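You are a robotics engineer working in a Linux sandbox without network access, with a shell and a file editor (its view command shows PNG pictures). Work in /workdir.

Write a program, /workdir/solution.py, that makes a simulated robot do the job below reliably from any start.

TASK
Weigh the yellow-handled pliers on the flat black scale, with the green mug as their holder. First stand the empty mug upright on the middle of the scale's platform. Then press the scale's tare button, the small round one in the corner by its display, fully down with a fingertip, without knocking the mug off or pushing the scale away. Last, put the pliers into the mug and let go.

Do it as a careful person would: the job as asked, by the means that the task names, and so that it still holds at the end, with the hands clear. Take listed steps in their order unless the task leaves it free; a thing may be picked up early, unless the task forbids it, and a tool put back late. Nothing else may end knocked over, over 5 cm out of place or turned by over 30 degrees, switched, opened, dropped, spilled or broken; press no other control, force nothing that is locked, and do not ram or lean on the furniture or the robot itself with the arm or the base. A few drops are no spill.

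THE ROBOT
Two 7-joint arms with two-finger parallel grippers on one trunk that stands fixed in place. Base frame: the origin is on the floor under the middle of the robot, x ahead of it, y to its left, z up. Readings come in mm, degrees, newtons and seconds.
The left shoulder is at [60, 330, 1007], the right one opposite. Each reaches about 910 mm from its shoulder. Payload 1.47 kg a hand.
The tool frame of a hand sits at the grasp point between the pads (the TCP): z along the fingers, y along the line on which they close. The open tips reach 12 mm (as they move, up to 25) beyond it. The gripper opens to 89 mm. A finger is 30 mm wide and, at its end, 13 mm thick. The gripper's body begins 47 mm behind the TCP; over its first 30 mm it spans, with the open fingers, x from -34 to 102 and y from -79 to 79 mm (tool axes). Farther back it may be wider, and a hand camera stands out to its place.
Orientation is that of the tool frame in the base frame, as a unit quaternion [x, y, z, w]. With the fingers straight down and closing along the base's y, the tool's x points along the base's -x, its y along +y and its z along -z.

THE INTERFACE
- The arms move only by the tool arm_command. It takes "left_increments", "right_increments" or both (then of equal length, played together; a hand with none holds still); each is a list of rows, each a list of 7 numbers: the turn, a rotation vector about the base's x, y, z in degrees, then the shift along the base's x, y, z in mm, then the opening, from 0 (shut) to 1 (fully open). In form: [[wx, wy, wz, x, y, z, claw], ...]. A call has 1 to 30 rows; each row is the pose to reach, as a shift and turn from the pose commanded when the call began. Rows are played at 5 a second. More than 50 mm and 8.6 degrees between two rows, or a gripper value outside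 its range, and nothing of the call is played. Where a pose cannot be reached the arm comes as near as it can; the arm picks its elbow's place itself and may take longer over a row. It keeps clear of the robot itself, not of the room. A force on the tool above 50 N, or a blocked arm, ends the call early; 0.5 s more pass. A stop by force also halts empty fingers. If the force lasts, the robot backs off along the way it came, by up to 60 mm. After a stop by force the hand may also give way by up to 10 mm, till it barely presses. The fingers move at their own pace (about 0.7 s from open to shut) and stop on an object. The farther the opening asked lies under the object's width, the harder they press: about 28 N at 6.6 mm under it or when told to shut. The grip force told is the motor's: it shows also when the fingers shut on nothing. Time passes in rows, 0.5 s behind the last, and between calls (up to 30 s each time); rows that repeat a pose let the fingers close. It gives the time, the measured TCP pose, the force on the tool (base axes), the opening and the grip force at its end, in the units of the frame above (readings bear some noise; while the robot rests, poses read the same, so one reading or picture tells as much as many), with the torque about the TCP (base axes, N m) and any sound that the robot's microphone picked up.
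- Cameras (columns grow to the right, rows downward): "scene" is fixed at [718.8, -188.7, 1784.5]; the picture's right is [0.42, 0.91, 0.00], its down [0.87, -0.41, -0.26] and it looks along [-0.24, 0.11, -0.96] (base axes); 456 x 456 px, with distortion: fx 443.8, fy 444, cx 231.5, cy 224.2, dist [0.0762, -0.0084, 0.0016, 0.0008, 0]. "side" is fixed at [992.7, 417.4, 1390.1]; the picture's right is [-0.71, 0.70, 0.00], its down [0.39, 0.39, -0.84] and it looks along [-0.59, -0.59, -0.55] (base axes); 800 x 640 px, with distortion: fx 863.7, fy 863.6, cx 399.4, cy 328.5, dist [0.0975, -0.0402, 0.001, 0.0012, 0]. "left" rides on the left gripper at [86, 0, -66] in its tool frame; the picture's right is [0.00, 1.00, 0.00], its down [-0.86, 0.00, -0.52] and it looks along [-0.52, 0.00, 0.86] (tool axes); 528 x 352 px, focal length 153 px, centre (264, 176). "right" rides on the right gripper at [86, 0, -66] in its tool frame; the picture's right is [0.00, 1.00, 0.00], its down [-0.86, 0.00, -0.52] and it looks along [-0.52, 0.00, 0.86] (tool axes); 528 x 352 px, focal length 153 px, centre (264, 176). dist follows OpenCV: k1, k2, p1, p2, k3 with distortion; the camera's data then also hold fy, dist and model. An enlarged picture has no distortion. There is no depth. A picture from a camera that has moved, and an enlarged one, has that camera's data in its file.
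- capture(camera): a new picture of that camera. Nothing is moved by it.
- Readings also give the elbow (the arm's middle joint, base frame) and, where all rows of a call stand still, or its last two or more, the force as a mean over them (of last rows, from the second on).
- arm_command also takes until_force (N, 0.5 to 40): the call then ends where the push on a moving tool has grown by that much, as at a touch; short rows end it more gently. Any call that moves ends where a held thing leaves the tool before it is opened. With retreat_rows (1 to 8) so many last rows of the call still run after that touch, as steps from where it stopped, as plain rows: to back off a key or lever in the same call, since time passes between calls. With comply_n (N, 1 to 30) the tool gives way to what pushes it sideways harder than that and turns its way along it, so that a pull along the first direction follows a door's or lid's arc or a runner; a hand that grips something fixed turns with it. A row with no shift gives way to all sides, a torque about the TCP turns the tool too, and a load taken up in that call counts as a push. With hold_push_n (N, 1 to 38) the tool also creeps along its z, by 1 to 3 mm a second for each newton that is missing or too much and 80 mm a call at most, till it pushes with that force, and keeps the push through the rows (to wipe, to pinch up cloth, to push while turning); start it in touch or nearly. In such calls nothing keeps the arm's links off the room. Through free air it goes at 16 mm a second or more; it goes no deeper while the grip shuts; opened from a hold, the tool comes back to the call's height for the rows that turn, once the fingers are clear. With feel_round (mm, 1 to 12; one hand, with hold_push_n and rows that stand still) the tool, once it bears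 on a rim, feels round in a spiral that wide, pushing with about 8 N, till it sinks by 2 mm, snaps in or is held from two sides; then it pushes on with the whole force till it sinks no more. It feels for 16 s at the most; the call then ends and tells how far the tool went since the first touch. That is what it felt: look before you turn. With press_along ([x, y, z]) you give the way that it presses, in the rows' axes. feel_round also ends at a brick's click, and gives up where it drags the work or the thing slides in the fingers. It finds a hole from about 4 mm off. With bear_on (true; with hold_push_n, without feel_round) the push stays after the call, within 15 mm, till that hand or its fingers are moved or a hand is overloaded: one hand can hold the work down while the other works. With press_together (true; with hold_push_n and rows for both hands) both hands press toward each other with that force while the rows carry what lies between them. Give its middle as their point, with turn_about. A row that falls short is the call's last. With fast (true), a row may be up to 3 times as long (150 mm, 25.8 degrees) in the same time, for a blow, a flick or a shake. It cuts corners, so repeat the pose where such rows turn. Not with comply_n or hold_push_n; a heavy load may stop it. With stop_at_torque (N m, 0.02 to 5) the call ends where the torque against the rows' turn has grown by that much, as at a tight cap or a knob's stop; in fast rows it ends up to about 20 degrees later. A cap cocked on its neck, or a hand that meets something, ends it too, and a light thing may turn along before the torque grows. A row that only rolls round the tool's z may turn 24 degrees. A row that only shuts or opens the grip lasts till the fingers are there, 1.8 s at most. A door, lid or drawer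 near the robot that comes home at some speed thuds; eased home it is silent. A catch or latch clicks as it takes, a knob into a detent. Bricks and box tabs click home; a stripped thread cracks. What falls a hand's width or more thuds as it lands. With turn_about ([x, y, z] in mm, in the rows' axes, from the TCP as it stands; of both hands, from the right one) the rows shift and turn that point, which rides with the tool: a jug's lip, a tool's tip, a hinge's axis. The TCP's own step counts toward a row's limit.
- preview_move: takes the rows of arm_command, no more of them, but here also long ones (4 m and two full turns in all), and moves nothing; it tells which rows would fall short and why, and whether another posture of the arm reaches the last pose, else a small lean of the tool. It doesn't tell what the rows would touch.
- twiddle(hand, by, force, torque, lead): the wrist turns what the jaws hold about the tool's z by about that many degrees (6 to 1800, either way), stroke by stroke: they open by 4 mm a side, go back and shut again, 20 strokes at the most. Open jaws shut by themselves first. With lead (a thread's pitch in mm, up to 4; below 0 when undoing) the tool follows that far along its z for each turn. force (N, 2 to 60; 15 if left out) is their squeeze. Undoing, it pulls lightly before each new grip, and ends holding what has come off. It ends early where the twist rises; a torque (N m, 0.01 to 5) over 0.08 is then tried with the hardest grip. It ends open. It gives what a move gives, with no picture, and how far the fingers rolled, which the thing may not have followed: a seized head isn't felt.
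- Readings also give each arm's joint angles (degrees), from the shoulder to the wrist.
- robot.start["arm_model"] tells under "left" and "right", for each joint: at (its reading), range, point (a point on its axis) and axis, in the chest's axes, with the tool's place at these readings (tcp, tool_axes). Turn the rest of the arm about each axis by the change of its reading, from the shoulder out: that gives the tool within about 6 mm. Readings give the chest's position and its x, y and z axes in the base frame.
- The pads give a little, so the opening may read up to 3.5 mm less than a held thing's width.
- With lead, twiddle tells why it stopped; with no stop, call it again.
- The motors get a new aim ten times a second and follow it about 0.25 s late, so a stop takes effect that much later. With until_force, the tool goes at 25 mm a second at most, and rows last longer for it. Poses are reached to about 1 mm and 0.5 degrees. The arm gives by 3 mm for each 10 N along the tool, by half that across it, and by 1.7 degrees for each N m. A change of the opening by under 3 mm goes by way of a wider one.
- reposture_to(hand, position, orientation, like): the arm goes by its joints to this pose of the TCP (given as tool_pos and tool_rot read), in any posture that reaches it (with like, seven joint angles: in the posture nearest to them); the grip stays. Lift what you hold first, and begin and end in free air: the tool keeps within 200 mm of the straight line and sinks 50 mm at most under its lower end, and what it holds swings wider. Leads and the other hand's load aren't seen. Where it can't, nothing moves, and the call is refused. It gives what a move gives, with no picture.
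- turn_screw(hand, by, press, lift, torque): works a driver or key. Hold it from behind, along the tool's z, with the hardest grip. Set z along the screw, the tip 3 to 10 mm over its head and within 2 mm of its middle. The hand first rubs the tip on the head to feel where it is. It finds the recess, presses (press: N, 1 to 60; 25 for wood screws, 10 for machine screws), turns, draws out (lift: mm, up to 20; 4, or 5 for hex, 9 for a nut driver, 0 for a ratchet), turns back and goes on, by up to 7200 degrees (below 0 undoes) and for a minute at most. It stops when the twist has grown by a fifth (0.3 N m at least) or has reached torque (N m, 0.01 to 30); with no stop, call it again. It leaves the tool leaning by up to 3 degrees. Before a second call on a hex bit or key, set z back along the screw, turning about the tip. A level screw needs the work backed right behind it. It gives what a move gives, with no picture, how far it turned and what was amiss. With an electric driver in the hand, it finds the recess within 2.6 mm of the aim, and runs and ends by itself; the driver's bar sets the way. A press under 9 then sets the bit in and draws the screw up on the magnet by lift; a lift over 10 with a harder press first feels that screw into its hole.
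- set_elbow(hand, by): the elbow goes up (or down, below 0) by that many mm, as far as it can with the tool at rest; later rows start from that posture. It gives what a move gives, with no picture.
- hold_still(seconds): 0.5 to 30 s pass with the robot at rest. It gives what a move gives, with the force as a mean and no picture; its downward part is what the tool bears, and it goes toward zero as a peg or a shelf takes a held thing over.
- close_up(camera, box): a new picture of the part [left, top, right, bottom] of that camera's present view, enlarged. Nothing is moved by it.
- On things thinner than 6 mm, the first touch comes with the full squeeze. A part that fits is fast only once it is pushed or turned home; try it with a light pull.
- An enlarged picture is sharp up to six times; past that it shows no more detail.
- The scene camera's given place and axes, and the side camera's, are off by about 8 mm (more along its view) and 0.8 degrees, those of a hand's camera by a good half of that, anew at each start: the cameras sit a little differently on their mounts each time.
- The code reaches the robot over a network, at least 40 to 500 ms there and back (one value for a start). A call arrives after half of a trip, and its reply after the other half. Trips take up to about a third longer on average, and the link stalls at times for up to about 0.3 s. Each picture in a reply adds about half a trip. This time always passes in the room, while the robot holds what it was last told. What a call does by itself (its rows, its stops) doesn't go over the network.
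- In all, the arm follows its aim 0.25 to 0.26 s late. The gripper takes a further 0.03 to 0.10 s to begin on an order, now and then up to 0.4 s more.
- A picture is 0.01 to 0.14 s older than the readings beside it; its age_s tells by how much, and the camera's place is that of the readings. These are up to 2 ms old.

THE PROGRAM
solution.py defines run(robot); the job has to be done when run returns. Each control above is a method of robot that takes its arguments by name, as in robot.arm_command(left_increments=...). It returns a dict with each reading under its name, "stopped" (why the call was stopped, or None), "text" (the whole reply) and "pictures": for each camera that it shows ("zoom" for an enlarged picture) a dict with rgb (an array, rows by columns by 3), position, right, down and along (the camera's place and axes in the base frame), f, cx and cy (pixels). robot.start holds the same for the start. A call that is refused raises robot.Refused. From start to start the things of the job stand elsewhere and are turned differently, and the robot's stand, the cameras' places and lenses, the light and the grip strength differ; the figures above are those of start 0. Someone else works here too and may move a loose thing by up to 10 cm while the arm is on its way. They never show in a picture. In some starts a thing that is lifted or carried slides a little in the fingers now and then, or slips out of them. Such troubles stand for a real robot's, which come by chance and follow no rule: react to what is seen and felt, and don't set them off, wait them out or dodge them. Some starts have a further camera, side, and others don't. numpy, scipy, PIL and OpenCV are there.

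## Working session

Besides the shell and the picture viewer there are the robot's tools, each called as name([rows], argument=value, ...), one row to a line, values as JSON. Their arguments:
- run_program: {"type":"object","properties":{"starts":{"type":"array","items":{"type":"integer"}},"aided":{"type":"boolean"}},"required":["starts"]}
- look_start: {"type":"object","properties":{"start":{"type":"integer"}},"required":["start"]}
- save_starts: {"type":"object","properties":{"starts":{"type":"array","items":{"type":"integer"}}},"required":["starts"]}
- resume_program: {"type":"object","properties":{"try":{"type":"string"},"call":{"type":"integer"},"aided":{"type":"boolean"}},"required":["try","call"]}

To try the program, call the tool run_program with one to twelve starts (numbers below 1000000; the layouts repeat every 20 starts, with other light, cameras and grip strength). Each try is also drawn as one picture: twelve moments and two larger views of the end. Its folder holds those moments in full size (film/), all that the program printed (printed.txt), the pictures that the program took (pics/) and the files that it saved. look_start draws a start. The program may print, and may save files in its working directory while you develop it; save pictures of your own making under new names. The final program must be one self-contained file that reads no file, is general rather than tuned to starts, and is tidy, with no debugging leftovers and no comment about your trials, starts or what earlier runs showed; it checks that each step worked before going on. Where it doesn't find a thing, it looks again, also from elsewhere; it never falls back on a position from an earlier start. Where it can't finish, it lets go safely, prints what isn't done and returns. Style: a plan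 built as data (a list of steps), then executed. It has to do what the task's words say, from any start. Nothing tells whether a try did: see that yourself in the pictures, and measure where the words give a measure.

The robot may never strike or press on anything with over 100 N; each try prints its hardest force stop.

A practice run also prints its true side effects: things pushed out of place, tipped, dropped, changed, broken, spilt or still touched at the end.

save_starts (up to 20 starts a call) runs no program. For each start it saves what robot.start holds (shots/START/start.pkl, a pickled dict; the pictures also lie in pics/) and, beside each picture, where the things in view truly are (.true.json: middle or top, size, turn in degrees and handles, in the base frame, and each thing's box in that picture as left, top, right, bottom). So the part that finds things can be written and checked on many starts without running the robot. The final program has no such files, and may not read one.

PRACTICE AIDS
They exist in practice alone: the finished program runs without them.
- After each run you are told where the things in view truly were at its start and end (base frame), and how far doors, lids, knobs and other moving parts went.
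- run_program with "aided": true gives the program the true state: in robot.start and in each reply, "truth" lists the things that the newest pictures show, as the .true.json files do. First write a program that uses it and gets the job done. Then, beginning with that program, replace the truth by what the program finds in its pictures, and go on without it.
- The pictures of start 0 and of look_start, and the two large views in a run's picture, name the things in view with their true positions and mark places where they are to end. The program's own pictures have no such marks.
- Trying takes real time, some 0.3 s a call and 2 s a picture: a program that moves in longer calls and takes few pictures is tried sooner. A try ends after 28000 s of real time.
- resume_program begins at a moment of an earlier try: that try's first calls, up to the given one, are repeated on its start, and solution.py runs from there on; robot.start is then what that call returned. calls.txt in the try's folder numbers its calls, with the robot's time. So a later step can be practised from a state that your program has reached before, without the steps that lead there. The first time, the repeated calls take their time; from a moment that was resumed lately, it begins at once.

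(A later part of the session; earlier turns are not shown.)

```bash
cd /workdir; ls; ls src dev runs; cat src/a_head.py src/b_view.py
```

```text
dev
pics
runs
shots
solution.py
src
start0
dev:
cal0.py
cal_003_start0.pkl
cal_004_start12.pkl
cal_004_start13.pkl
cal_004_start14.pkl
cal_004_start6.pkl
common.py
conv.py
exp1.py
exp2.py
geo.py
kin.py
kin0.py
lib0.py
m0.png
m12.png
m18.png
m6.png
mont.py
plgeo.py
show.py
summary.py
t.png
t1.py
tile.py

runs:
002_start0
003_start0
004_start12
004_start13
004_start14
004_start6
005_start20

src:
a_head.py
b_view.py
c_shapes.py
"""Weigh the pliers: mug onto the scale, press tare, pliers into the mug.

Lengths are in mm, angles in degrees and forces in N, in the robot's base frame.
"""
import itertools
from dataclasses import dataclass
from functools import cached_property

import cv2
import numpy as np
from scipy.optimize import least_squares
from scipy.spatial.transform import Rotation


class Trouble(Exception):
    """An attempt at a step went wrong; the step may be tried again."""


# ---------------------------------------------------------------- geometry

UP = np.array([0.0, 0.0, 1.0])


def sin(angle):
    return np.sin(np.radians(angle))


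def cos(angle):
    return np.cos(np.radians(angle))


def heading(angle):
    """The level unit vector (or vectors) at this bearing."""
    return np.stack([cos(angle), sin(angle), np.zeros(np.shape(angle))], -1)


def bearing(vector):
    return np.degrees(np.arctan2(vector[1], vector[0]))


def wrap(angle, about=0.0):
    """The same direction, within half a turn of `about`."""
    return (angle - about + 180) % 360 - 180 + about


def level_distance(a, b):
    return np.hypot(a[0] - b[0], a[1] - b[1])


def unit(vectors):
    return vectors / (np.linalg.norm(vectors, axis=-1, keepdims=True) + 1e-9)


def turn(rotation_vector):
    return Rotation.from_rotvec(rotation_vector, degrees=True).as_matrix()


# ---------------------------------------------------------------- pictures

LIGHT, GREEN, ORANGE = range(3)


class View:
    """A picture and its camera, corrected by the mount's error (shift and turn in its own axes)."""

    def __init__(self, camera, picture, error):
        self.camera = camera
        self.rgb = picture["rgb"]
        self.given_eye = np.array(picture["position"], float)
        self.given_axes = Rotation.from_matrix(
            np.column_stack([picture[axis] for axis in ("right", "down", "along")])).as_matrix()
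        self.focal = np.array([picture["f"], picture.get("fy", picture["f"])])
        self.middle = np.array([picture["cx"], picture["cy"]]) - 0.5
        self.distortion = picture.get("dist", np.zeros(5))
        self.size = np.array(self.rgb.shape[1::-1])
        self.correct(error)

    def correct(self, error):
        self.eye = self.given_eye + self.given_axes @ error[:3]
        self.axes = self.given_axes @ turn(error[3:])

    @cached_property
    def channels(self):
        """LIGHT, GREEN and ORANGE as logarithms: their steps don't depend on exposure or colour cast."""
        r, g, b = cv2.split(np.log(cv2.GaussianBlur(self.rgb.astype(np.float32), (0, 0), 0.6) + 15))
        return cv2.merge([(r + g + b) / 3, g - 0.75 * r - 0.25 * b, r - b])

    def project(self, points):
        local = (points - self.eye) @ self.axes
        x, y = (np.clip(local[..., i] / np.maximum(local[..., 2], 1e-3), -9, 9) for i in (0, 1))
        k1, k2, p1, p2, k3 = self.distortion
        r2 = np.minimum(x * x + y * y, 1)
        gain = 1 + r2 * (k1 + r2 * (k2 + r2 * k3))
        bent = [x * gain + 2 * p1 * x * y + p2 * (r2 + 2 * x * x),
                y * gain + 2 * p2 * x * y + p1 * (r2 + 2 * y * y)]
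        return np.stack(bent, -1) * self.focal + self.middle

    def contains(self, pixels):
        return ((pixels >= 0) & (pixels <= self.size - 1)).all(-1)

    def sample(self, points):
        """The channels at a two-dimensional array of points, and which of them are in the picture."""
        pixels = self.project(points).astype(np.float32)
        values = cv2.remap(self.channels, pixels, None, cv2.INTER_LINEAR, borderMode=cv2.BORDER_REPLICATE)
        return values, self.contains(pixels)


def level_grid(centre, reach, step):
    """Points on the level plane through `centre`; columns run along x, rows along y."""
    x, y = np.meshgrid(*[np.arange(-reach, reach + step / 2, step)] * 2)
    return centre + np.stack([x, y, np.zeros_like(x)], -1)


def texture_features(view, centre, reach):
    """SIFT features of the view rectified to a level plane: rays (camera axes), angles, descriptors."""
    step = reach / 250
    grid = level_grid(centre, reach, step)
    values, inside = view.sample(grid)
    light = values[..., LIGHT]
    detail = np.clip(128 + 600 * (light - cv2.GaussianBlur(light, (0, 0), 9)), 0, 255).astype(np.uint8)
    mask = cv2.erode(inside.astype(np.uint8), np.ones((13, 13)))
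    keys, descriptors = cv2.SIFT_create(2500, contrastThreshold=0.02).detectAndCompute(detail, mask)
    points = grid[0, 0] + step * np.array([(*key.pt, 0) for key in keys]).reshape(-1, 3)
    return (points - view.eye) @ view.axes, np.array([key.angle for key in keys]), descriptors


def match_texture(views, centre, reach):
    """For each pair of views, the rays that show the same spots: (view, rays, view, rays)."""
    features = [(view, *texture_features(view, centre, reach)) for view in views]
    features = [entry for entry in features if len(entry[1]) > 10]
    pairs = []
    for (a, rays_a, angle_a, code_a), (b, rays_b, angle_b, code_b) in itertools.combinations(features, 2):
        same = [(best.queryIdx, best.trainIdx) for best, second in cv2.BFMatcher().knnMatch(code_a, code_b, 2)
                if best.distance < 0.8 * second.distance
                and abs(wrap(angle_a[best.queryIdx] - angle_b[best.trainIdx])) < 20]
        if len(same) >= 10:
            i, j = np.array(same[::1 + len(same) // 120]).T
            pairs.append((a, rays_a[i], b, rays_b[j]))
    return pairs


def mismatch(pairs, height):
    """How far apart matched rays meet the level plane at this height."""
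    def spots(view, rays):
        ways = rays @ view.axes.T
        return view.eye[:2] + ways[:, :2] * (height - view.eye[2]) / ways[:, 2:]

    return np.vstack([spots(a, rays_a) - spots(b, rays_b) for a, rays_a, b, rays_b in pairs])


def commonest_height(pairs, heights):
    """The height at which most of the matched texture lies."""
    return max(heights, key=lambda height: np.exp(-(mismatch(pairs, height) ** 2).sum(1) / 20 ** 2).sum())


def adjust_cameras(pairs, height):
    """The mounts' errors and the bench's height that make the views agree, and the misfit that is left."""
    spread = {"left": [5] * 3 + [0.5] * 3, "right": [5] * 3 + [0.5] * 3, "scene": [8] * 3 + [0.8] * 3}
    views = {view for pair in pairs for view in pair[::2]}

    def errors(guess):
        return dict(zip(spread, guess[1:].reshape(-1, 6) * list(spread.values())))

    def residuals(guess):
        for view in views:
            view.correct(errors(guess)[view.camera])
        return np.r_[mismatch(pairs, guess[0]).ravel(), guess[1:]]

    guess = np.r_[height, np.zeros(6 * len(spread))]
    for tolerance in (8, 2.5, 0.7):
        guess = least_squares(residuals, guess, loss="cauchy", f_scale=tolerance, max_nfev=25).x
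    return errors(guess), guess[0], np.median(np.abs(residuals(guess)))
```

```bash
cd /workdir; cat src/c_shapes.py
```

```text
# ---------------------------------------------------------------- the things' shapes
#
# A shape gives its edges as an eye (in the thing's own frame) sees them: rows of point, direction and
# channel. Looking from the eye along an edge's direction, the channel is higher on the left.

def polyline(corners, channel, spacing=3.0):
    rows = []
    for a, b in zip(np.array(corners[:-1], float), np.array(corners[1:], float)):
        count = max(1, round(np.linalg.norm(b - a) / spacing))
        rows += [[*(a + (b - a) * (i + 0.5) / count), *unit(b - a), channel] for i in range(count)]
    return np.array(rows)


def ring(radius, height, channel, count=60):
    """A level circle, anticlockwise from above."""
    angles = np.arange(count) * 360 / count
    return np.column_stack([radius * heading(angles) + height * UP, heading(angles + 90), [channel] * count])


def backwards(edges):
    return edges * [1, 1, 1, -1, -1, -1, 1]


def prism_outline(top, bottom, eye):
    """Where the two anticlockwise rims of a prism form its outline, with the prism on the left."""
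    parts = []
    for rim, end_seen, way in ((top, eye[2] > top[0, 2], 1), (bottom, eye[2] < bottom[0, 2], -1)):
        wall_seen = (np.cross(rim[:, 3:6], UP) * (eye - rim[:, :3])).sum(1) > 0
        part = rim[wall_seen != end_seen]
        parts.append(part if (way > 0) == end_seen else backwards(part))
    return np.vstack(parts)


class Mug:
    """Origin in the middle of the rim, z along the axis, x toward the handle."""

    name = "mug"
    RADIUS, HEIGHT, DEPTH = 39.6, 95.0, 87.0
    rest = HEIGHT
    HANDLE = polyline([(41, 0, -14), (50, 0, -12), (61, 0, -14), (69, 0, -24), (71, 0, -38), (69, 0, -52),
                       (61, 0, -66), (50, 0, -76), (41, 0, -80)], GREEN, 5)
    GLAZE = backwards(ring(37.7, 0, GREEN))
    RIMS = ring(RADIUS, -1, GREEN), ring(RADIUS - 1.5, 1 - HEIGHT, GREEN)

    def body_edges(self, eye):
        parts = [prism_outline(*self.RIMS, eye)] + [self.GLAZE] * int(eye[2] > 5)
        if np.hypot(*eye[:2]) > self.RADIUS:
            spread = np.degrees(np.arccos(self.RADIUS / np.hypot(*eye[:2])))
            slope = np.hypot(*eye[:2]) / np.linalg.norm(eye + self.HEIGHT / 2 * UP)
            for side in (1, -1):
                spot = self.RADIUS * heading(bearing(eye) + side * spread)
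                parts.append(polyline([spot - 88 * UP, spot - 4 * UP][::side], GREEN, 4 / slope))
        return np.vstack(parts)

    def covers(self, points, eye):
        """Which points lie in line with the mug's body."""
        ways = unit(points - eye)
        samples = points[:, None] + np.arange(-150, 150, 3)[:, None] * ways[:, None]
        return ((np.hypot(samples[..., 0], samples[..., 1]) < self.RADIUS + 2)
                & (np.abs(samples[..., 2] + self.HEIGHT / 2) < self.HEIGHT / 2 + 2)).any(1)

    def edges(self, eye, gape=0.0):
        handle = np.vstack([self.HANDLE, backwards(self.HANDLE)])
        across = unit(np.cross(handle[:, 3:6], eye - handle[:, :3]))
        handle[:, :3] += across * (5 + 2.3 * across[:, 1:2] ** 2)
        return np.vstack([self.body_edges(eye), handle[~self.covers(handle[:, :3], eye)]])


class Scale:
    """Origin in the middle of the top, y from the display toward the platform."""

    name = "scale"
    rest = 18.0
    HALF_SIZE, CORNER = np.array([85.0, 110.0]), 19.0
    PLATFORM = np.array([0.0, 18.0, 0.0])
    BUTTON = np.array([55.0, -86.0, 3.0])
    DISPLAY, DISPLAY_HALF_SIZE = np.array([0.0, -86.0, 0.5]), np.array([30.0, 12.0, 0.0])

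    def __init__(self):
        corners = [(1, 1), (-1, 1), (-1, -1), (1, -1), (1, 1)]
        outline = [np.r_[(self.HALF_SIZE - self.CORNER) * corner, 0] + self.CORNER * heading(90 * i + angle)
                   for i, corner in enumerate(corners) for angle in range(0, 91, 30)][:17]
        self.rims = [polyline([point - depth * UP for point in outline], LIGHT, 6) for depth in (1, 16)]
        self.display = polyline([self.DISPLAY + self.DISPLAY_HALF_SIZE * (*corner, 0) for corner in corners], LIGHT)

    def edges(self, eye, gape=0.0):
        return np.vstack([backwards(prism_outline(*self.rims, eye)), self.display])


class Pliers:
    """Origin in the pivot, x toward the ends of the handles; `gape` is the angle by which they stand open."""

    name = "pliers"
    rest = 8.5
    NOSE, GUARDS, WIDEST, END = -30.0, 26.0, 90.0, 133.0
    HALF = np.vstack([
        polyline([(23, 2.5, 4), (36, 5, 2), (48, 8, 0), (60, 11.2, 0), (75, 14.5, 0), (88, 15.6, 0), (100, 15, 0),
                  (110, 13.3, 0), (126, 10.5, 0), (133, 10.5, 0), (133.5, 20.5, 0), (125, 23.5, 1),
                  (118, 19.5, 7), (110, 20, 7.5), (100, 21.5, 7.5), (90, 22, 7.5), (80, 21.5, 7.5), (70, 20, 7.5),
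                  (60, 17.5, 7.5), (49, 16, 7), (41, 20, 2), (37, 18.5, 4), (27, 28, 4), (22, 27, 4),
                  (24, 16, 4), (23, 2.5, 4)], ORANGE, 4),
        polyline([(42, 20.5, 0), (50, 24.5, 0), (60, 28, 0), (70, 30.3, 0), (80, 31.7, 0), (90, 32, 0),
                  (100, 31.3, 0), (110, 29.3, 0), (118, 26.7, 0), (124, 24, 0)], LIGHT, 4),
        polyline([(5, 10, 0), (22, 13.5, 0)], LIGHT, 4),
        polyline([(-6.5, -11.3, 0), (-18, -11.3, 0), (-30, -3.5, 0), (-30, 0, 0)], LIGHT, 4)])

    def edges(self, eye, gape=0.0):
        swing = turn(gape / 2 * UP).T
        half = np.column_stack([self.HALF[:, :3] @ swing, self.HALF[:, 3:6] @ swing, self.HALF[:, 6]])
        both = np.vstack([half, backwards(half * [1, -1, 1, 1, -1, 1, 1])])
        return both if eye[2] > 0 else both * [1, -1, -1, 1, -1, -1, 1]


MUG, SCALE, PLIERS = Mug(), Scale(), Pliers()


# ---------------------------------------------------------------- fitting shapes to pictures

CLEAR_STEP = np.array([0.35, 0.14, 0.3])
RESTING, FREE = np.array([1, 1, 0, 0, 0, 1, 1]), np.ones(7)


@dataclass
class Thing:
    """A shape at a pose; `support` is the share of its edges that the last pictures bore out."""

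    shape: object
    origin: np.ndarray
    axes: np.ndarray
    gape: float = 0.0
    support: float = 0.0

    def point(self, local):
        return self.origin + np.asarray(local) @ self.axes.T

    def local(self, point):
        return (point - self.origin) @ self.axes

    @property
    def yaw(self):
        return bearing(self.axes[:, 0])

    @property
    def tilt(self):
        return np.degrees(np.arccos(np.clip(self.axes[2, 2], -1, 1)))

    def moved(self, step):
        """After a shift, a turn about the origin and a change of gape."""
        return Thing(self.shape, self.origin + step[:3], turn(step[3:6]) @ self.axes,
                     float(np.clip(self.gape + step[6], 0, 30)))

    def edges(self, view):
        """Points, the directions across the line of sight in which the channel falls, and the channels."""
        edges = self.shape.edges(self.local(view.eye), self.gape)
        points = self.point(edges[:, :3])
        return points, unit(np.cross(edges[:, 3:6] @ self.axes.T, view.eye - points)), edges[:, 6].astype(int)


def seek_edges(thing, view, reach):
    """For the thing's edges within the view: how each answers to a step of the pose, and where it shows."""
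    points, across, channel = thing.edges(view)
    pixel = np.linalg.norm(thing.origin - view.eye) / view.focal[0]
    width = max(2, round(1.1 * pixel / 0.3))
    offsets = np.arange(-round(reach / 0.3) - width, round(reach / 0.3) + width + 1) * 0.3
    values, inside = view.sample(points[:, None] + offsets[:, None] * across[:, None])
    rows = np.arange(len(points))
    profile = values[rows, :, channel] / CLEAR_STEP[channel, None]
    fall, offsets = profile[:, :-2 * width] - profile[:, 2 * width:], offsets[width:-width]
    fall[:, 1:-1] *= (fall[:, 1:-1] >= fall[:, :-2]) & (fall[:, 1:-1] >= fall[:, 2:])
    best = 1 + (np.minimum(fall, 2 + 0.1 * fall) * np.exp(-0.5 * (offsets / reach) ** 2))[:, 1:-1].argmax(1)
    swing = np.radians(np.cross(points - thing.origin, across))
    halves = np.where(rows < len(rows) / 2, 0.5, -0.5) * (thing.shape is PLIERS)
    response = np.column_stack([across, swing, halves * (swing @ thing.axes[:, 2]) * np.sign(thing.local(view.eye)[2])])
    seen = inside.all(1)
    return response[seen], offsets[best][seen], np.clip(2 * fall[rows, best] - 1, 0, 1)[seen], len(points)


def refine(thing, views, freedom=RESTING, reaches=(8, 6, 4, 3, 2.5, 2.5)):
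    """Move the thing, within its freedom, until its edges lie on those in the pictures."""
    for reach in reaches:
        response, offset, strength, counts = zip(*[seek_edges(thing, view, reach) for view in views])
        response, offset, strength = np.vstack(response) * freedom, np.concatenate(offset), np.concatenate(strength)
        step = np.zeros(7)
        for tolerance in (reach, reach / 2, reach / 3, reach / 4):
            weighted = response.T * strength / (1 + ((offset - response @ step) / tolerance) ** 2) ** 2
            step = np.linalg.solve(weighted @ response + 0.05 * np.eye(7), weighted @ offset)
        thing = thing.moved(step)
    thing.support = float(strength @ (np.abs(offset - response @ step) < 1.3)) / sum(counts)
    return thing


def edge_field(view, grid):
    """On the grid: for each channel the direction in which it falls, of length near 1 at a clear edge."""
    values, inside = view.sample(grid)
    values = cv2.GaussianBlur(values, (0, 0), 0.9)
    fall = np.stack([-0.4 * cv2.Sobel(values, -1, 1, 0), -0.4 * cv2.Sobel(values, -1, 0, 1)], -1) / CLEAR_STEP[:, None]
    fall /= np.sqrt((fall ** 2).sum(-1, keepdims=True) + 0.5)
    return (fall * inside[..., None, None]).astype(np.float32)


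def search(guesses, view, reach, step=3.0):
    """Slide each guess (all with one origin) over its level plane; the best place for each, best first."""
    centre = guesses[0].origin
    margin = 50
    grid = level_grid(centre, step * (round(reach / step) + margin), step)
    field = np.moveaxis(edge_field(view, grid), (2, 3), (0, 1))
    size = len(grid) - 2 * margin
    placed = []
    for guess in guesses:
        points, across, channel = guess.edges(view)
        spots = view.eye + (points - view.eye) * (centre[2] - view.eye[2]) / (points[:, 2:] - view.eye[2])
        cells = np.rint((spots - centre)[:, :2] / step).astype(int) + margin
        score = np.zeros((size, size), np.float32)
        for (column, row), (x, y), c in zip(np.clip(cells, 0, 2 * margin), unit(across[:, :2]).tolist(), channel):
            part = field[c, :, row:row + size, column:column + size]
            score += x * part[0] + y * part[1]
        row, column = np.unravel_index(score.argmax(), score.shape)
        placed.append(Thing(guess.shape, grid[row + margin, column + margin], guess.axes, guess.gape,
                            score.max() / len(points)))
    return sorted(placed, key=lambda thing: -thing.support)


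def turn_handle(mug, views):
    """The mug turned about its axis to where its handle shows."""
    def greenness(angle):
        turned, total = mug.moved(np.r_[0, 0, 0, angle * mug.axes[:, 2], 0]), 0
        for view in views:
            free = ~MUG.covers(MUG.HANDLE[:, :3], turned.local(view.eye))
            values, inside = view.sample(turned.point(MUG.HANDLE[None, :, :3]))
            green = values[0, :, GREEN] - np.median(view.channels[::8, ::8, GREEN])
            total += (np.clip(green, 0, 0.35) - 0.1) @ (free & inside[0])
        return total

    return mug.moved(np.r_[0, 0, 0, max(range(0, 360, 4), key=greenness) * mug.axes[:, 2], 0])


def find_resting(shape, views, centre, reach):
    """The best fit of a shape that rests on a level surface, at centre's height and within reach of it."""
    yaws = {MUG: range(0, 360, 60), SCALE: range(0, 360, 4), PLIERS: range(0, 360, 5)}[shape]
    gapes = (0, 10, 22) if shape is PLIERS else (0,)
    guesses = [Thing(shape, centre + shape.rest * UP, turn(yaw * UP), gape) for yaw in yaws for gape in gapes]
    fits = []
    for view in views:
        for guess in search(guesses, view, reach)[:3]:
            guess = refine(guess, views)
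            fits.append(refine(turn_handle(guess, views), views, reaches=(4, 3, 2.5)) if shape is MUG else guess)
    return max(fits, key=lambda thing: thing.support)
```

```bash
cd /workdir; cat dev/lib0.py dev/exp1.py
```

```text
import numpy as np, pickle, cv2
from scipy.spatial.transform import Rotation
np.set_printoptions(precision=1,suppress=True)
UP=np.array([0,0,1.])
def heading(a): return np.array([np.cos(np.radians(a)),np.sin(np.radians(a)),0.])
def bearing(v): return np.degrees(np.arctan2(v[1],v[0]))
def wrap(a,about=0.): return (a-about+180)%360-180+about
def tool_axes(yaw,pitch):
    f=heading(yaw); s,c=np.sin(np.radians(pitch)),np.cos(np.radians(pitch))
    z=f*s-UP*c; x=f*c+UP*s
    return np.column_stack([x,np.cross(z,x),z])
def pose_of(p,yaw,pitch): return np.array([*p,yaw,pitch],float)
class Arm:
    def __init__(s,rig,name):
        s.rig=rig; s.name=name; st=rig.robot.start; m=st['arm_model'][name]
        s.shoulder=np.array(st['chest position'])+np.array(m['point'][1])@np.array(st['chest axes'])
        sign=-np.sign(np.dot(m['axis'][6],m['tool_axes'][2]))
        s.yaw=bearing(s.position-s.shoulder)+sign*m['at'][6]
        s.opening=1.
    def read(s,k): return s.rig.state[f'{s.name}_{k}']
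    @property
    def position(s): return np.array(s.read('tool_pos'))
    @property
    def axes(s): return Rotation.from_quat(s.read('tool_rot')).as_matrix()
    @property
    def pose(s):
        R=s.axes; yaw=wrap(bearing(R[:,1])+90,s.yaw)
        return pose_of(s.position,yaw,np.degrees(np.arctan2(R[2,0],-R[2,2])))
    def radial(s,p): return bearing(np.asarray(p)[:2]-s.shoulder[:2])
    def stretch(s,pose):
        z=tool_axes(*pose[3:])[:,2]; v=pose[:3]-247*z-s.shoulder; a=v@z
        return np.hypot(a,np.linalg.norm(v-a*z)-76)
    def row(s,pose,opening):
        return [*Rotation.from_matrix(tool_axes(*pose[3:])@s.axes.T).as_rotvec(degrees=True),*(pose[:3]-s.position),opening]
    def track(s,way,mm,deg):
        out=[];a=s.pose
        for b in way:
            d=b-a; n=max(1,int(np.ceil(max(np.linalg.norm(d[:3])/mm,np.hypot(*d[3:])/deg))))
            out+=[a+d*i/n for i in range(1,n+1)]; a=b
        return out
    def preview(s,*way):
        r=s.rig.robot.preview_move(**{s.name+'_increments':[s.row(p,s.opening) for p in s.track(way,150,30)]})
        return r['text']
    def move(s,*way,mm=40,deg=7.5,**opt):
        t=s.track(way,mm,deg)
        while t:
            part,t=t[:20],t[20:]
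            r=s.rig.call('arm_command',**{s.name+'_increments':[s.row(p,s.opening) for p in part]},**opt)
            s.yaw=part[-1][3]
            if r['stopped']: break
        print(s.name[0],r['time'],way[-1].round(),'err',s.pose-way[-1],'q',np.array(r[s.name+'_joint angles']).astype(int),'F',s.read('ft_force'),'gap',s.read('finger_gap'),(r['stopped'] or '')[:110],[(k,r[k]) for k in r if k not in s.rig.robot.start and 'joints allow' not in k and 'stopped' not in k and 'mean' not in k])
        return r
    def grip(s,o):
        s.opening=o
        r=s.rig.call('arm_command',**{s.name+'_increments':[[0,0,0,0,0,0,o]]*2})
        print('grip',o,s.read('finger_gap'),s.read('finger_force'),s.read('ft_force'),r['stopped'])
    def weigh(s):
        r=s.rig.call('hold_still',seconds=1); print('weigh',s.read('mean force'),s.read('moment'),s.read('finger_gap'),s.read('finger_force'))
class Rig:
    def __init__(s,robot):
        s.robot=robot; s.state=dict(robot.start); s.truth={}; s.log=[]; s.note(robot.start)
        s.arms={n:Arm(s,n) for n in('left','right')}
        for c,p in robot.start['pictures'].items(): s.log.append(dict(cam=c,tag='start',pic=p,truth=dict(s.truth),state=s.lite()))
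    def lite(s): return {k:v for k,v in s.state.items() if k not in('pictures','text','truth','arm_model')}
    def note(s,r):
        t=r.get('truth') or []
        if isinstance(t,dict): t=t['things']
        for x in t: s.truth[x['name']]=x
    def call(s,name,**k):
        r=getattr(s.robot,name)(**k); s.state.update(r); s.note(r); return r
    def shot(s,cam,tag,box=None):
        r=s.call('capture',camera=cam) if box is None else s.call('close_up',camera=cam,box=[int(b) for b in box])
        p=r['pictures'][cam if box is None else 'zoom']
        s.log.append(dict(cam=cam,tag=tag,pic=p,truth=dict(s.truth),state=s.lite())); return p
    def zoom(s,cam,tag,centre,radius):
        p=s.robot.start['pictures'][cam]
        P,R=np.array(p['position']),np.array([p['right'],p['down'],p['along']])
        if cam in s.arms:
            a=s.arms[cam]; st=s.robot.start
            A0=Rotation.from_quat(st[cam+'_tool_rot']).as_matrix(); D=a.axes@A0.T
            P=a.position+D@(P-st[cam+'_tool_pos']); R=R@D.T
        c=R@(np.array(centre)-P); u=p['f']*c[:2]/c[2]+[p['cx'],p['cy']]; r=p['f']*radius/c[2]
        h,w=p['rgb'].shape[:2]
        b=np.clip([u[0]-r,u[1]-r,u[0]+r,u[1]+r],0,[w,h,w,h])
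        if b[2]-b[0]<10 or b[3]-b[1]<10: return
        return s.shot(cam,tag,b)
    def save(s): pickle.dump(s.log,open('log.pkl','wb'))
def mug_truth(rig):
    t=rig.truth['mug']; c=np.array(t['centre']); h=np.array(t['handles'][0]); a=bearing(h-c)
    c=c-19*heading(a); c[2]=t['foot_top_z'][1]; return c,a
HANDLE=np.array([(r,w,z) for r,z in[(42,-8),(52,-6),(62,-8),(72,-16),(77,-30),(75,-45),(68,-58),(55,-70),(42,-76)] for w in(-7,7)],float)
def box_gap(P,lo,hi): return np.linalg.norm(np.maximum(np.maximum(lo-P,P-hi),0),axis=1).min()
def mug_grasps(rig,rim,handle):
    out=[]
    H=HANDLE@Rotation.from_euler('z',handle,degrees=True).as_matrix().T
    for arm in rig.arms.values():
        for pitch in range(0,65,5):
            s,c=np.sin(np.radians(pitch)),np.cos(np.radians(pitch))
            dmax=min(28,(41-39*s)/c)
            for depth in (dmax,dmax*.66,dmax*.33):
              for off in range(-90,91,5):
                pose=pose_of(rim-depth*UP,arm.radial(rim)+off,pitch)
                margin=649-arm.stretch(pose)
                if margin<3: continue
                P=(H+depth*UP)@tool_axes(*pose[3:]); P[:,1]=abs(P[:,1])
                gap=min(box_gap(P,[-15,37,-99],[15,99,14]),box_gap(P,[-34,0,-200],[102,99,-47]))
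                if gap<3: continue
                score=min(gap,15)+min(margin,40)*.4+min(depth,20)*.6-pitch*.05-abs(off)*.03
                out.append((score,arm,pose,gap,margin,depth))
    return sorted(out,key=lambda o:-o[0])
def run(robot):
    rig=Rig(robot)
    try: job(rig)
    finally: rig.save()
def tr(t): return t['centre'],t['yaw'],t['tilt']
def job(rig):
    T=rig.truth
    rim,ha=mug_truth(rig); pan=np.array(T['kitchen scale pan']['top']); btn=np.array(T['kitchen scale tare button']['handles'][0])
    pl=np.array(T['pliers']['centre'])
    mid=(rim+pan+pl)/3; mid[2]=800
    park={}; other={'left':'right','right':'left'}
    for n,a in rig.arms.items():
        sg=1 if n=='left' else -1
        b=a.radial(mid)+sg*35; p=a.shoulder+400*heading(b)+110*UP
        park[n]=pose_of(p,wrap(bearing(pan-p),b),30)
    for n,a in rig.arms.items():
        rig.zoom(n,'cal',mid,300)
        b=a.radial(mid)+(12 if n=='left' else -12)
        p=a.shoulder+520*heading(b)+30*UP
        a.move(pose_of(p,b+np.sign(a.pose[3]-b)*100,0)); rig.zoom(n,'cal',mid,250)
        a.move(pose_of(p,b,40)); rig.zoom(n,'cal',mid,250)
        a.move(park[n]); rig.zoom(n,'cal',mid,300)
    rig.shot('scene','cal'); rig.zoom('scene','cal',mid,280); rig.zoom('scene','mug',rim,110); rig.zoom('scene','scale',pan,160); rig.zoom('scene','pliers',pl,110)
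    for tries in range(3):
        rim,ha=mug_truth(rig)
        G=mug_grasps(rig,rim,ha); print([(round(g[0]),g[1].name,g[2],round(g[3]),round(g[4]),round(g[5])) for g in G[:1]])
        _,a,g,*_=G[0]; z=tool_axes(*g[3:])[:,2]
        pre=g-np.r_[z*70,0,0]; hi=pre+[0,0,70,0,0]
        print(a.preview(hi,pre,g))
        a.move(hi,pre); rig.zoom(a.name,'mug_pre',rim,100)
        if np.linalg.norm(mug_truth(rig)[0]-rim)<3:
            a.move(g,mm=10,until_force=4); rig.shot(a.name,'mug_at')
            if np.linalg.norm(mug_truth(rig)[0]-rim)<3: break
        print('MUG MOVED',rim,ha,mug_truth(rig)); a.move(pre,hi,park[a.name]); rig.zoom('scene','mug',rim,200)
    a.grip(0.5)
    up=g+[0,0,40,0,0]; a.move(up,mm=10); a.weigh(); rig.shot(a.name,'mug_held')
    print(tr(T['mug']))
    yaws=[a.radial(pan)+o for o in sorted(range(-60,61,10),key=abs) if abs(wrap(ha+a.radial(pan)+o-g[3]-bearing(btn-pan)))>50]
    put=pose_of([*pan[:2],g[2]+18],yaws[0],g[4])
    a.move(put+[0,0,22,0,0],mm=25,deg=5); a.weigh(); rig.shot(a.name,'mug_over'); rig.zoom(other[a.name],'mug_over',pan,180)
    print(tr(T['mug']),mug_truth(rig),T['kitchen scale pan']['top'])
    a.move(put+[0,0,-6,0,0],mm=2,until_force=4); a.weigh()
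    a.grip(1); p=a.pose; z=tool_axes(*p[3:])[:,2]
    a.move(p-np.r_[z*70,0,0],mm=15); rig.zoom(a.name,'mug_put',pan+95*UP,100)
    print('PUT',tr(T['mug']),mug_truth(rig)[0]-pan)
    btn=np.array(T['kitchen scale tare button']['handles'][0])
    yaw=wrap(bearing(btn-pan),a.radial(btn))
    over=pose_of(btn+150*UP,yaw,0)
    a.move(a.pose+[0,0,30,0,0],over); rig.zoom(a.name,'btn',btn,120)
    a.grip(0)
    a.move(pose_of(btn+35*UP,yaw,0)); rig.shot(a.name,'btn_near')
    a.move(pose_of(btn+14*UP,yaw,0),mm=1,until_force=7); a.weigh(); rig.shot(a.name,'btn_down'); print(T['kitchen scale tare button']['now'])
    a.move(over); a.grip(1); rig.zoom(a.name,'tared',btn,120); a.move(park[a.name]); rig.zoom('scene','tared',pan,160)
    a=min(rig.arms.values(),key=lambda a:np.linalg.norm(a.shoulder-pl))
    for tries in range(3):
        t=T['pliers']; pl=np.array(t['centre']); ax=t['yaw']
        g=pose_of(pl+38*heading(ax)-9*heading(ax+90),wrap(ax,a.radial(pl)),0); g[2]=800+23
        pre=g+[0,0,80,0,0]; print(a.preview(pre+[0,0,100,0,0],pre,g))
        a.move(pre+[0,0,100,0,0],pre); a.grip(.85); rig.zoom(a.name,'pl_pre',pl,100)
        if np.linalg.norm(np.array(T['pliers']['centre'])-pl)<3:
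            a.move(g+[0,0,25,0,0],mm=15); rig.shot(a.name,'pl_near')
            if np.linalg.norm(np.array(T['pliers']['centre'])-pl)<3:
                a.move(g,mm=5,until_force=4); rig.shot(a.name,'pl_at')
                if np.linalg.norm(np.array(T['pliers']['centre'])-pl)<3: break
        print('PLIERS MOVED',pl,ax,tr(T['pliers'])); a.move(pre); rig.shot(a.name,'pl_moved')
    a.grip(.5); rig.shot(a.name,'pl_grip')
    a.move(g+[0,0,70,0,0],mm=10); a.weigh(); rig.shot(a.name,'pl_held'); print(tr(T['pliers']))
    rim,ha=mug_truth(rig); yaw=a.radial(rim); R=tool_axes(yaw,75)
    top=pose_of(rim+20*UP+120*R[:,0]+14*-R[:,2],yaw,75)
    lift=g.copy(); lift[2]=960
    print(a.preview(lift,top))
    a.move(lift,top,mm=25,deg=5); a.weigh(); rig.shot(a.name,'pl_over'); rig.zoom(other[a.name],'pl_over',rim+60*UP,180); rig.zoom('scene','pl_over',rim+60*UP,180); print(tr(T['pliers']))
    a.move(top+np.r_[-12*heading(yaw)-115*UP,0,0],mm=4,until_force=3); a.weigh(); rig.shot(a.name,'pl_in'); rig.zoom(other[a.name],'pl_in',rim,150); print(tr(T['pliers']))
    a.grip(.8); a.grip(1); p=a.pose
    a.move(p-np.r_[R[:,2]*70,0,0],mm=15); rig.shot(a.name,'done'); a.move(a.pose+[0,0,100,0,0],park[a.name]); rig.zoom('scene','done',pan,160); rig.zoom(other[a.name],'done',rim,150); print('END',tr(T['pliers']),mug_truth(rig)[0]-pan)
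```

```bash
cd /workdir; cat dev/common.py dev/t1.py dev/show.py dev/kin.py; nproc; free -g
```

```text
import sys,pickle,glob,os,time,json
exec(''.join(open(f).read() for f in sorted(glob.glob('/workdir/src/[a-c]_*.py'))))
np.set_printoptions(precision=1,suppress=True,linewidth=200)
Z=np.zeros(6)
def load(run):
    L=pickle.load(open(f'/workdir/runs/{run}/log.pkl','rb')); f=f'/workdir/runs/{run}/cal.pkl'
    f=f'/workdir/dev/cal_{run}.pkl'
    if 'errors' in L[-1]: err,h=L[-1]['errors'],L[-1]['bench']
    elif os.path.exists(f): err,h=pickle.load(open(f,'rb'))
    else:
        T=L[0]['truth']; mid=(np.array(T['mug']['centre'])+T['pliers']['centre']+T['kitchen scale pan']['top'])/3; mid[2]=800
        t=time.time(); V=[View(l['cam'],l['pic'],Z) for l in L if l['tag']=='cal' and l['cam']!='side' and l['pic']['f']!=L[0]['pic']['f'] and l['pic']['f']>153]
        pairs=match_texture(V,mid,350); err,h,mis=adjust_cameras(pairs,800); print(run,len(V),len(pairs),'h %.2f'%h,'mis %.2f'%mis,time.time()-t)
        pickle.dump((err,h),open(f,'wb'))
    for l in L:
        if l['cam']!='side': l['view']=View(l['cam'],l['pic'],err[l['cam']])
    return L
def plane(view,o,u,v,hu,hv,res,grid=10):
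    U,V=np.meshgrid(np.arange(-hu,hu,res),-np.arange(-hv,hv,res))
    P=np.array(o)+U[...,None]*u+V[...,None]*v
    im=cv2.remap(view.rgb,view.project(P).astype('f4'),None,cv2.INTER_CUBIC)[:,:,::-1].copy()
    if grid:
        k=int(round(grid/res)); im[int(round(hv/res))%k::k,::5]=(255,0,255); im[::5,int(round(hu/res))%k::k]=(255,0,255)
        im[int(round(hv/res)),::2]=(0,0,255); im[::2,int(round(hu/res))]=(0,0,255)
    return im
def true_thing(T,name):
    if name=='mug':
        t=T['mug']; c=np.array(t['centre']); a=t['yaw']; c=c-18.7*heading(a); c[2]=t['foot_top_z'][1]; return Thing(MUG,c,turn(a*UP))
    if name=='scale':
        t=T['kitchen scale pan']; R=turn(t['yaw']*UP); return Thing(SCALE,np.array(t['top'])-R@Scale.PLATFORM,R)
    t=T['pliers']; a=t['yaw']; c=np.array(t['centre'])-51.2*heading(a)-9.1*heading(a+90); c[2]=t['foot_top_z'][0]+8.5; return Thing(PLIERS,c,turn(a*UP))
def draw(view,*things,k=1):
    im=cv2.resize(view.rgb[:,:,::-1],None,fx=k,fy=k,interpolation=cv2.INTER_CUBIC).copy()
    for th in things:
        P,_,ch=th.edges(view)
        for u,c in zip((view.project(P)+.5)*k-.5,ch): cv2.circle(im,(int(round(u[0])),int(round(u[1]))),1,[(0,0,255),(255,0,255),(255,255,0)][c],-1)
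    return im
def tile(ims,ncol,H=None,out='/workdir/dev/t.png'):
    H=H or max(i.shape[0] for i in ims)
    ims=[cv2.resize(i,(int(i.shape[1]*H/i.shape[0]),H),interpolation=cv2.INTER_AREA) for i in ims]
    rows=[np.hstack(ims[k:k+ncol]) for k in range(0,len(ims),ncol)]; W=max(r.shape[1] for r in rows)
    cv2.imwrite(out,np.vstack([np.pad(r,((0,0),(0,W-r.shape[1]),(0,0))) for r in rows]))
def diff(f,t): return '%5.1f %5.1f %5.1f a%6.1f g%4.1f s%.2f'%(*(f.origin-t.origin),wrap(f.yaw-t.yaw),f.gape,f.support)
exec(open('/workdir/dev/common.py').read())
want={'mug':['mug','mug_pre','mug_at','mug_put','tared','mug_over','mug_held'],'scale':['scale','mug_over','btn','tared'],'pliers':['pliers','pl_pre','pl_near','pl_at','pl_moved']}
ims=[]
for run in sys.argv[1:]:
    L=load(run)
    for name,tags in want.items():
        for i,l in enumerate(L):
            if l['tag'] in tags and l['cam']!='side':
                t=true_thing(l['truth'],name); t0=time.time()
                f=find_resting(t.shape,[l['view']],t.origin-t.shape.rest*UP+[30,-40,0],120)
                print(run[4:],i,name,l['cam'],l['tag'].ljust(8),diff(f,t),'%.1fs'%(time.time()-t0))
                if run==sys.argv[1]: ims.append(draw(l['view'],f))
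tile(ims[:20],5,260)
import sys,pickle,cv2,numpy as np
L=pickle.load(open(sys.argv[1]+'/log.pkl','rb')); ncol=int(sys.argv[2]); H=int(sys.argv[3])
ims=[]
for i in sys.argv[4:]:
    l=L[int(i)]; im=l['pic']['rgb'][:,:,::-1].copy(); im=cv2.resize(im,(int(im.shape[1]*H/im.shape[0]),H),interpolation=cv2.INTER_AREA)
    cv2.putText(im,f"{i} {l['cam']} {l.get('tag','')}",(3,14),0,.5,(0,255,255),1); ims.append(im)
rows=[np.hstack(ims[k:k+ncol]) for k in range(0,len(ims),ncol)]
W=max(r.shape[1] for r in rows)
cv2.imwrite('dev/t.png',np.vstack([np.pad(r,((0,0),(0,W-r.shape[1]),(0,0))) for r in rows]))
class Chain:
    def __init__(s,start,name):
        m=start['arm_model'][name]; A=np.array(start['chest axes'])
        s.points=np.array(m['point'])@A+start['chest position']; ax=np.array(m['axis'])@A; s.ax=ax/np.linalg.norm(ax,axis=1)[:,None]
        s.at=np.array(m['at']); s.tcp=np.array(m['tcp'])@A+start['chest position']; s.R=(np.array(m['tool_axes'])@A).T
        s.range=np.array(m['range']); s.sign=1 if name=='right' else -1
    def fk(s,q):
        T=Rotation.from_rotvec(s.ax*(q-s.at)[:,None],degrees=True).as_matrix()
        R=np.eye(3); t=np.zeros(3); P=np.empty((7,3)); A=np.empty((7,3))
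        for i in range(7):
            P[i]=R@s.points[i]+t; A[i]=R@s.ax[i]; R=R@T[i]; t=P[i]-R@s.points[i]
        return R@s.tcp+t,R@s.R,P,A
    def ik(s,pose,q,rest=None,n=60):
        Rt=tool_axes(*pose[3:]); q=np.array(q,float)
        for k in range(n):
            p,R,P,A=s.fk(q)
            e=np.r_[(pose[:3]-p)/300,Rotation.from_matrix(Rt@R.T).as_rotvec()]
            J=np.vstack([np.cross(A,p-P).T/300,A.T])
            Ji=J.T@np.linalg.inv(J@J.T+1e-4*np.eye(6)); d=np.degrees(Ji@e)
            if rest is not None and k<n-15: d+=.3*(np.eye(7)-Ji@J)@(np.array([0,0,1,0,0,0,0])*(rest-q))
            q=np.clip(q+d*min(1,15/abs(d).max()),*s.range.T)
            if rest is None and np.linalg.norm(e)<3e-4: break
        return q,np.linalg.norm(e)*300
2
               total        used        free      shared  buff/cache   available
Mem:               3           0           3           0           0           3
Swap:              0           0           0
```

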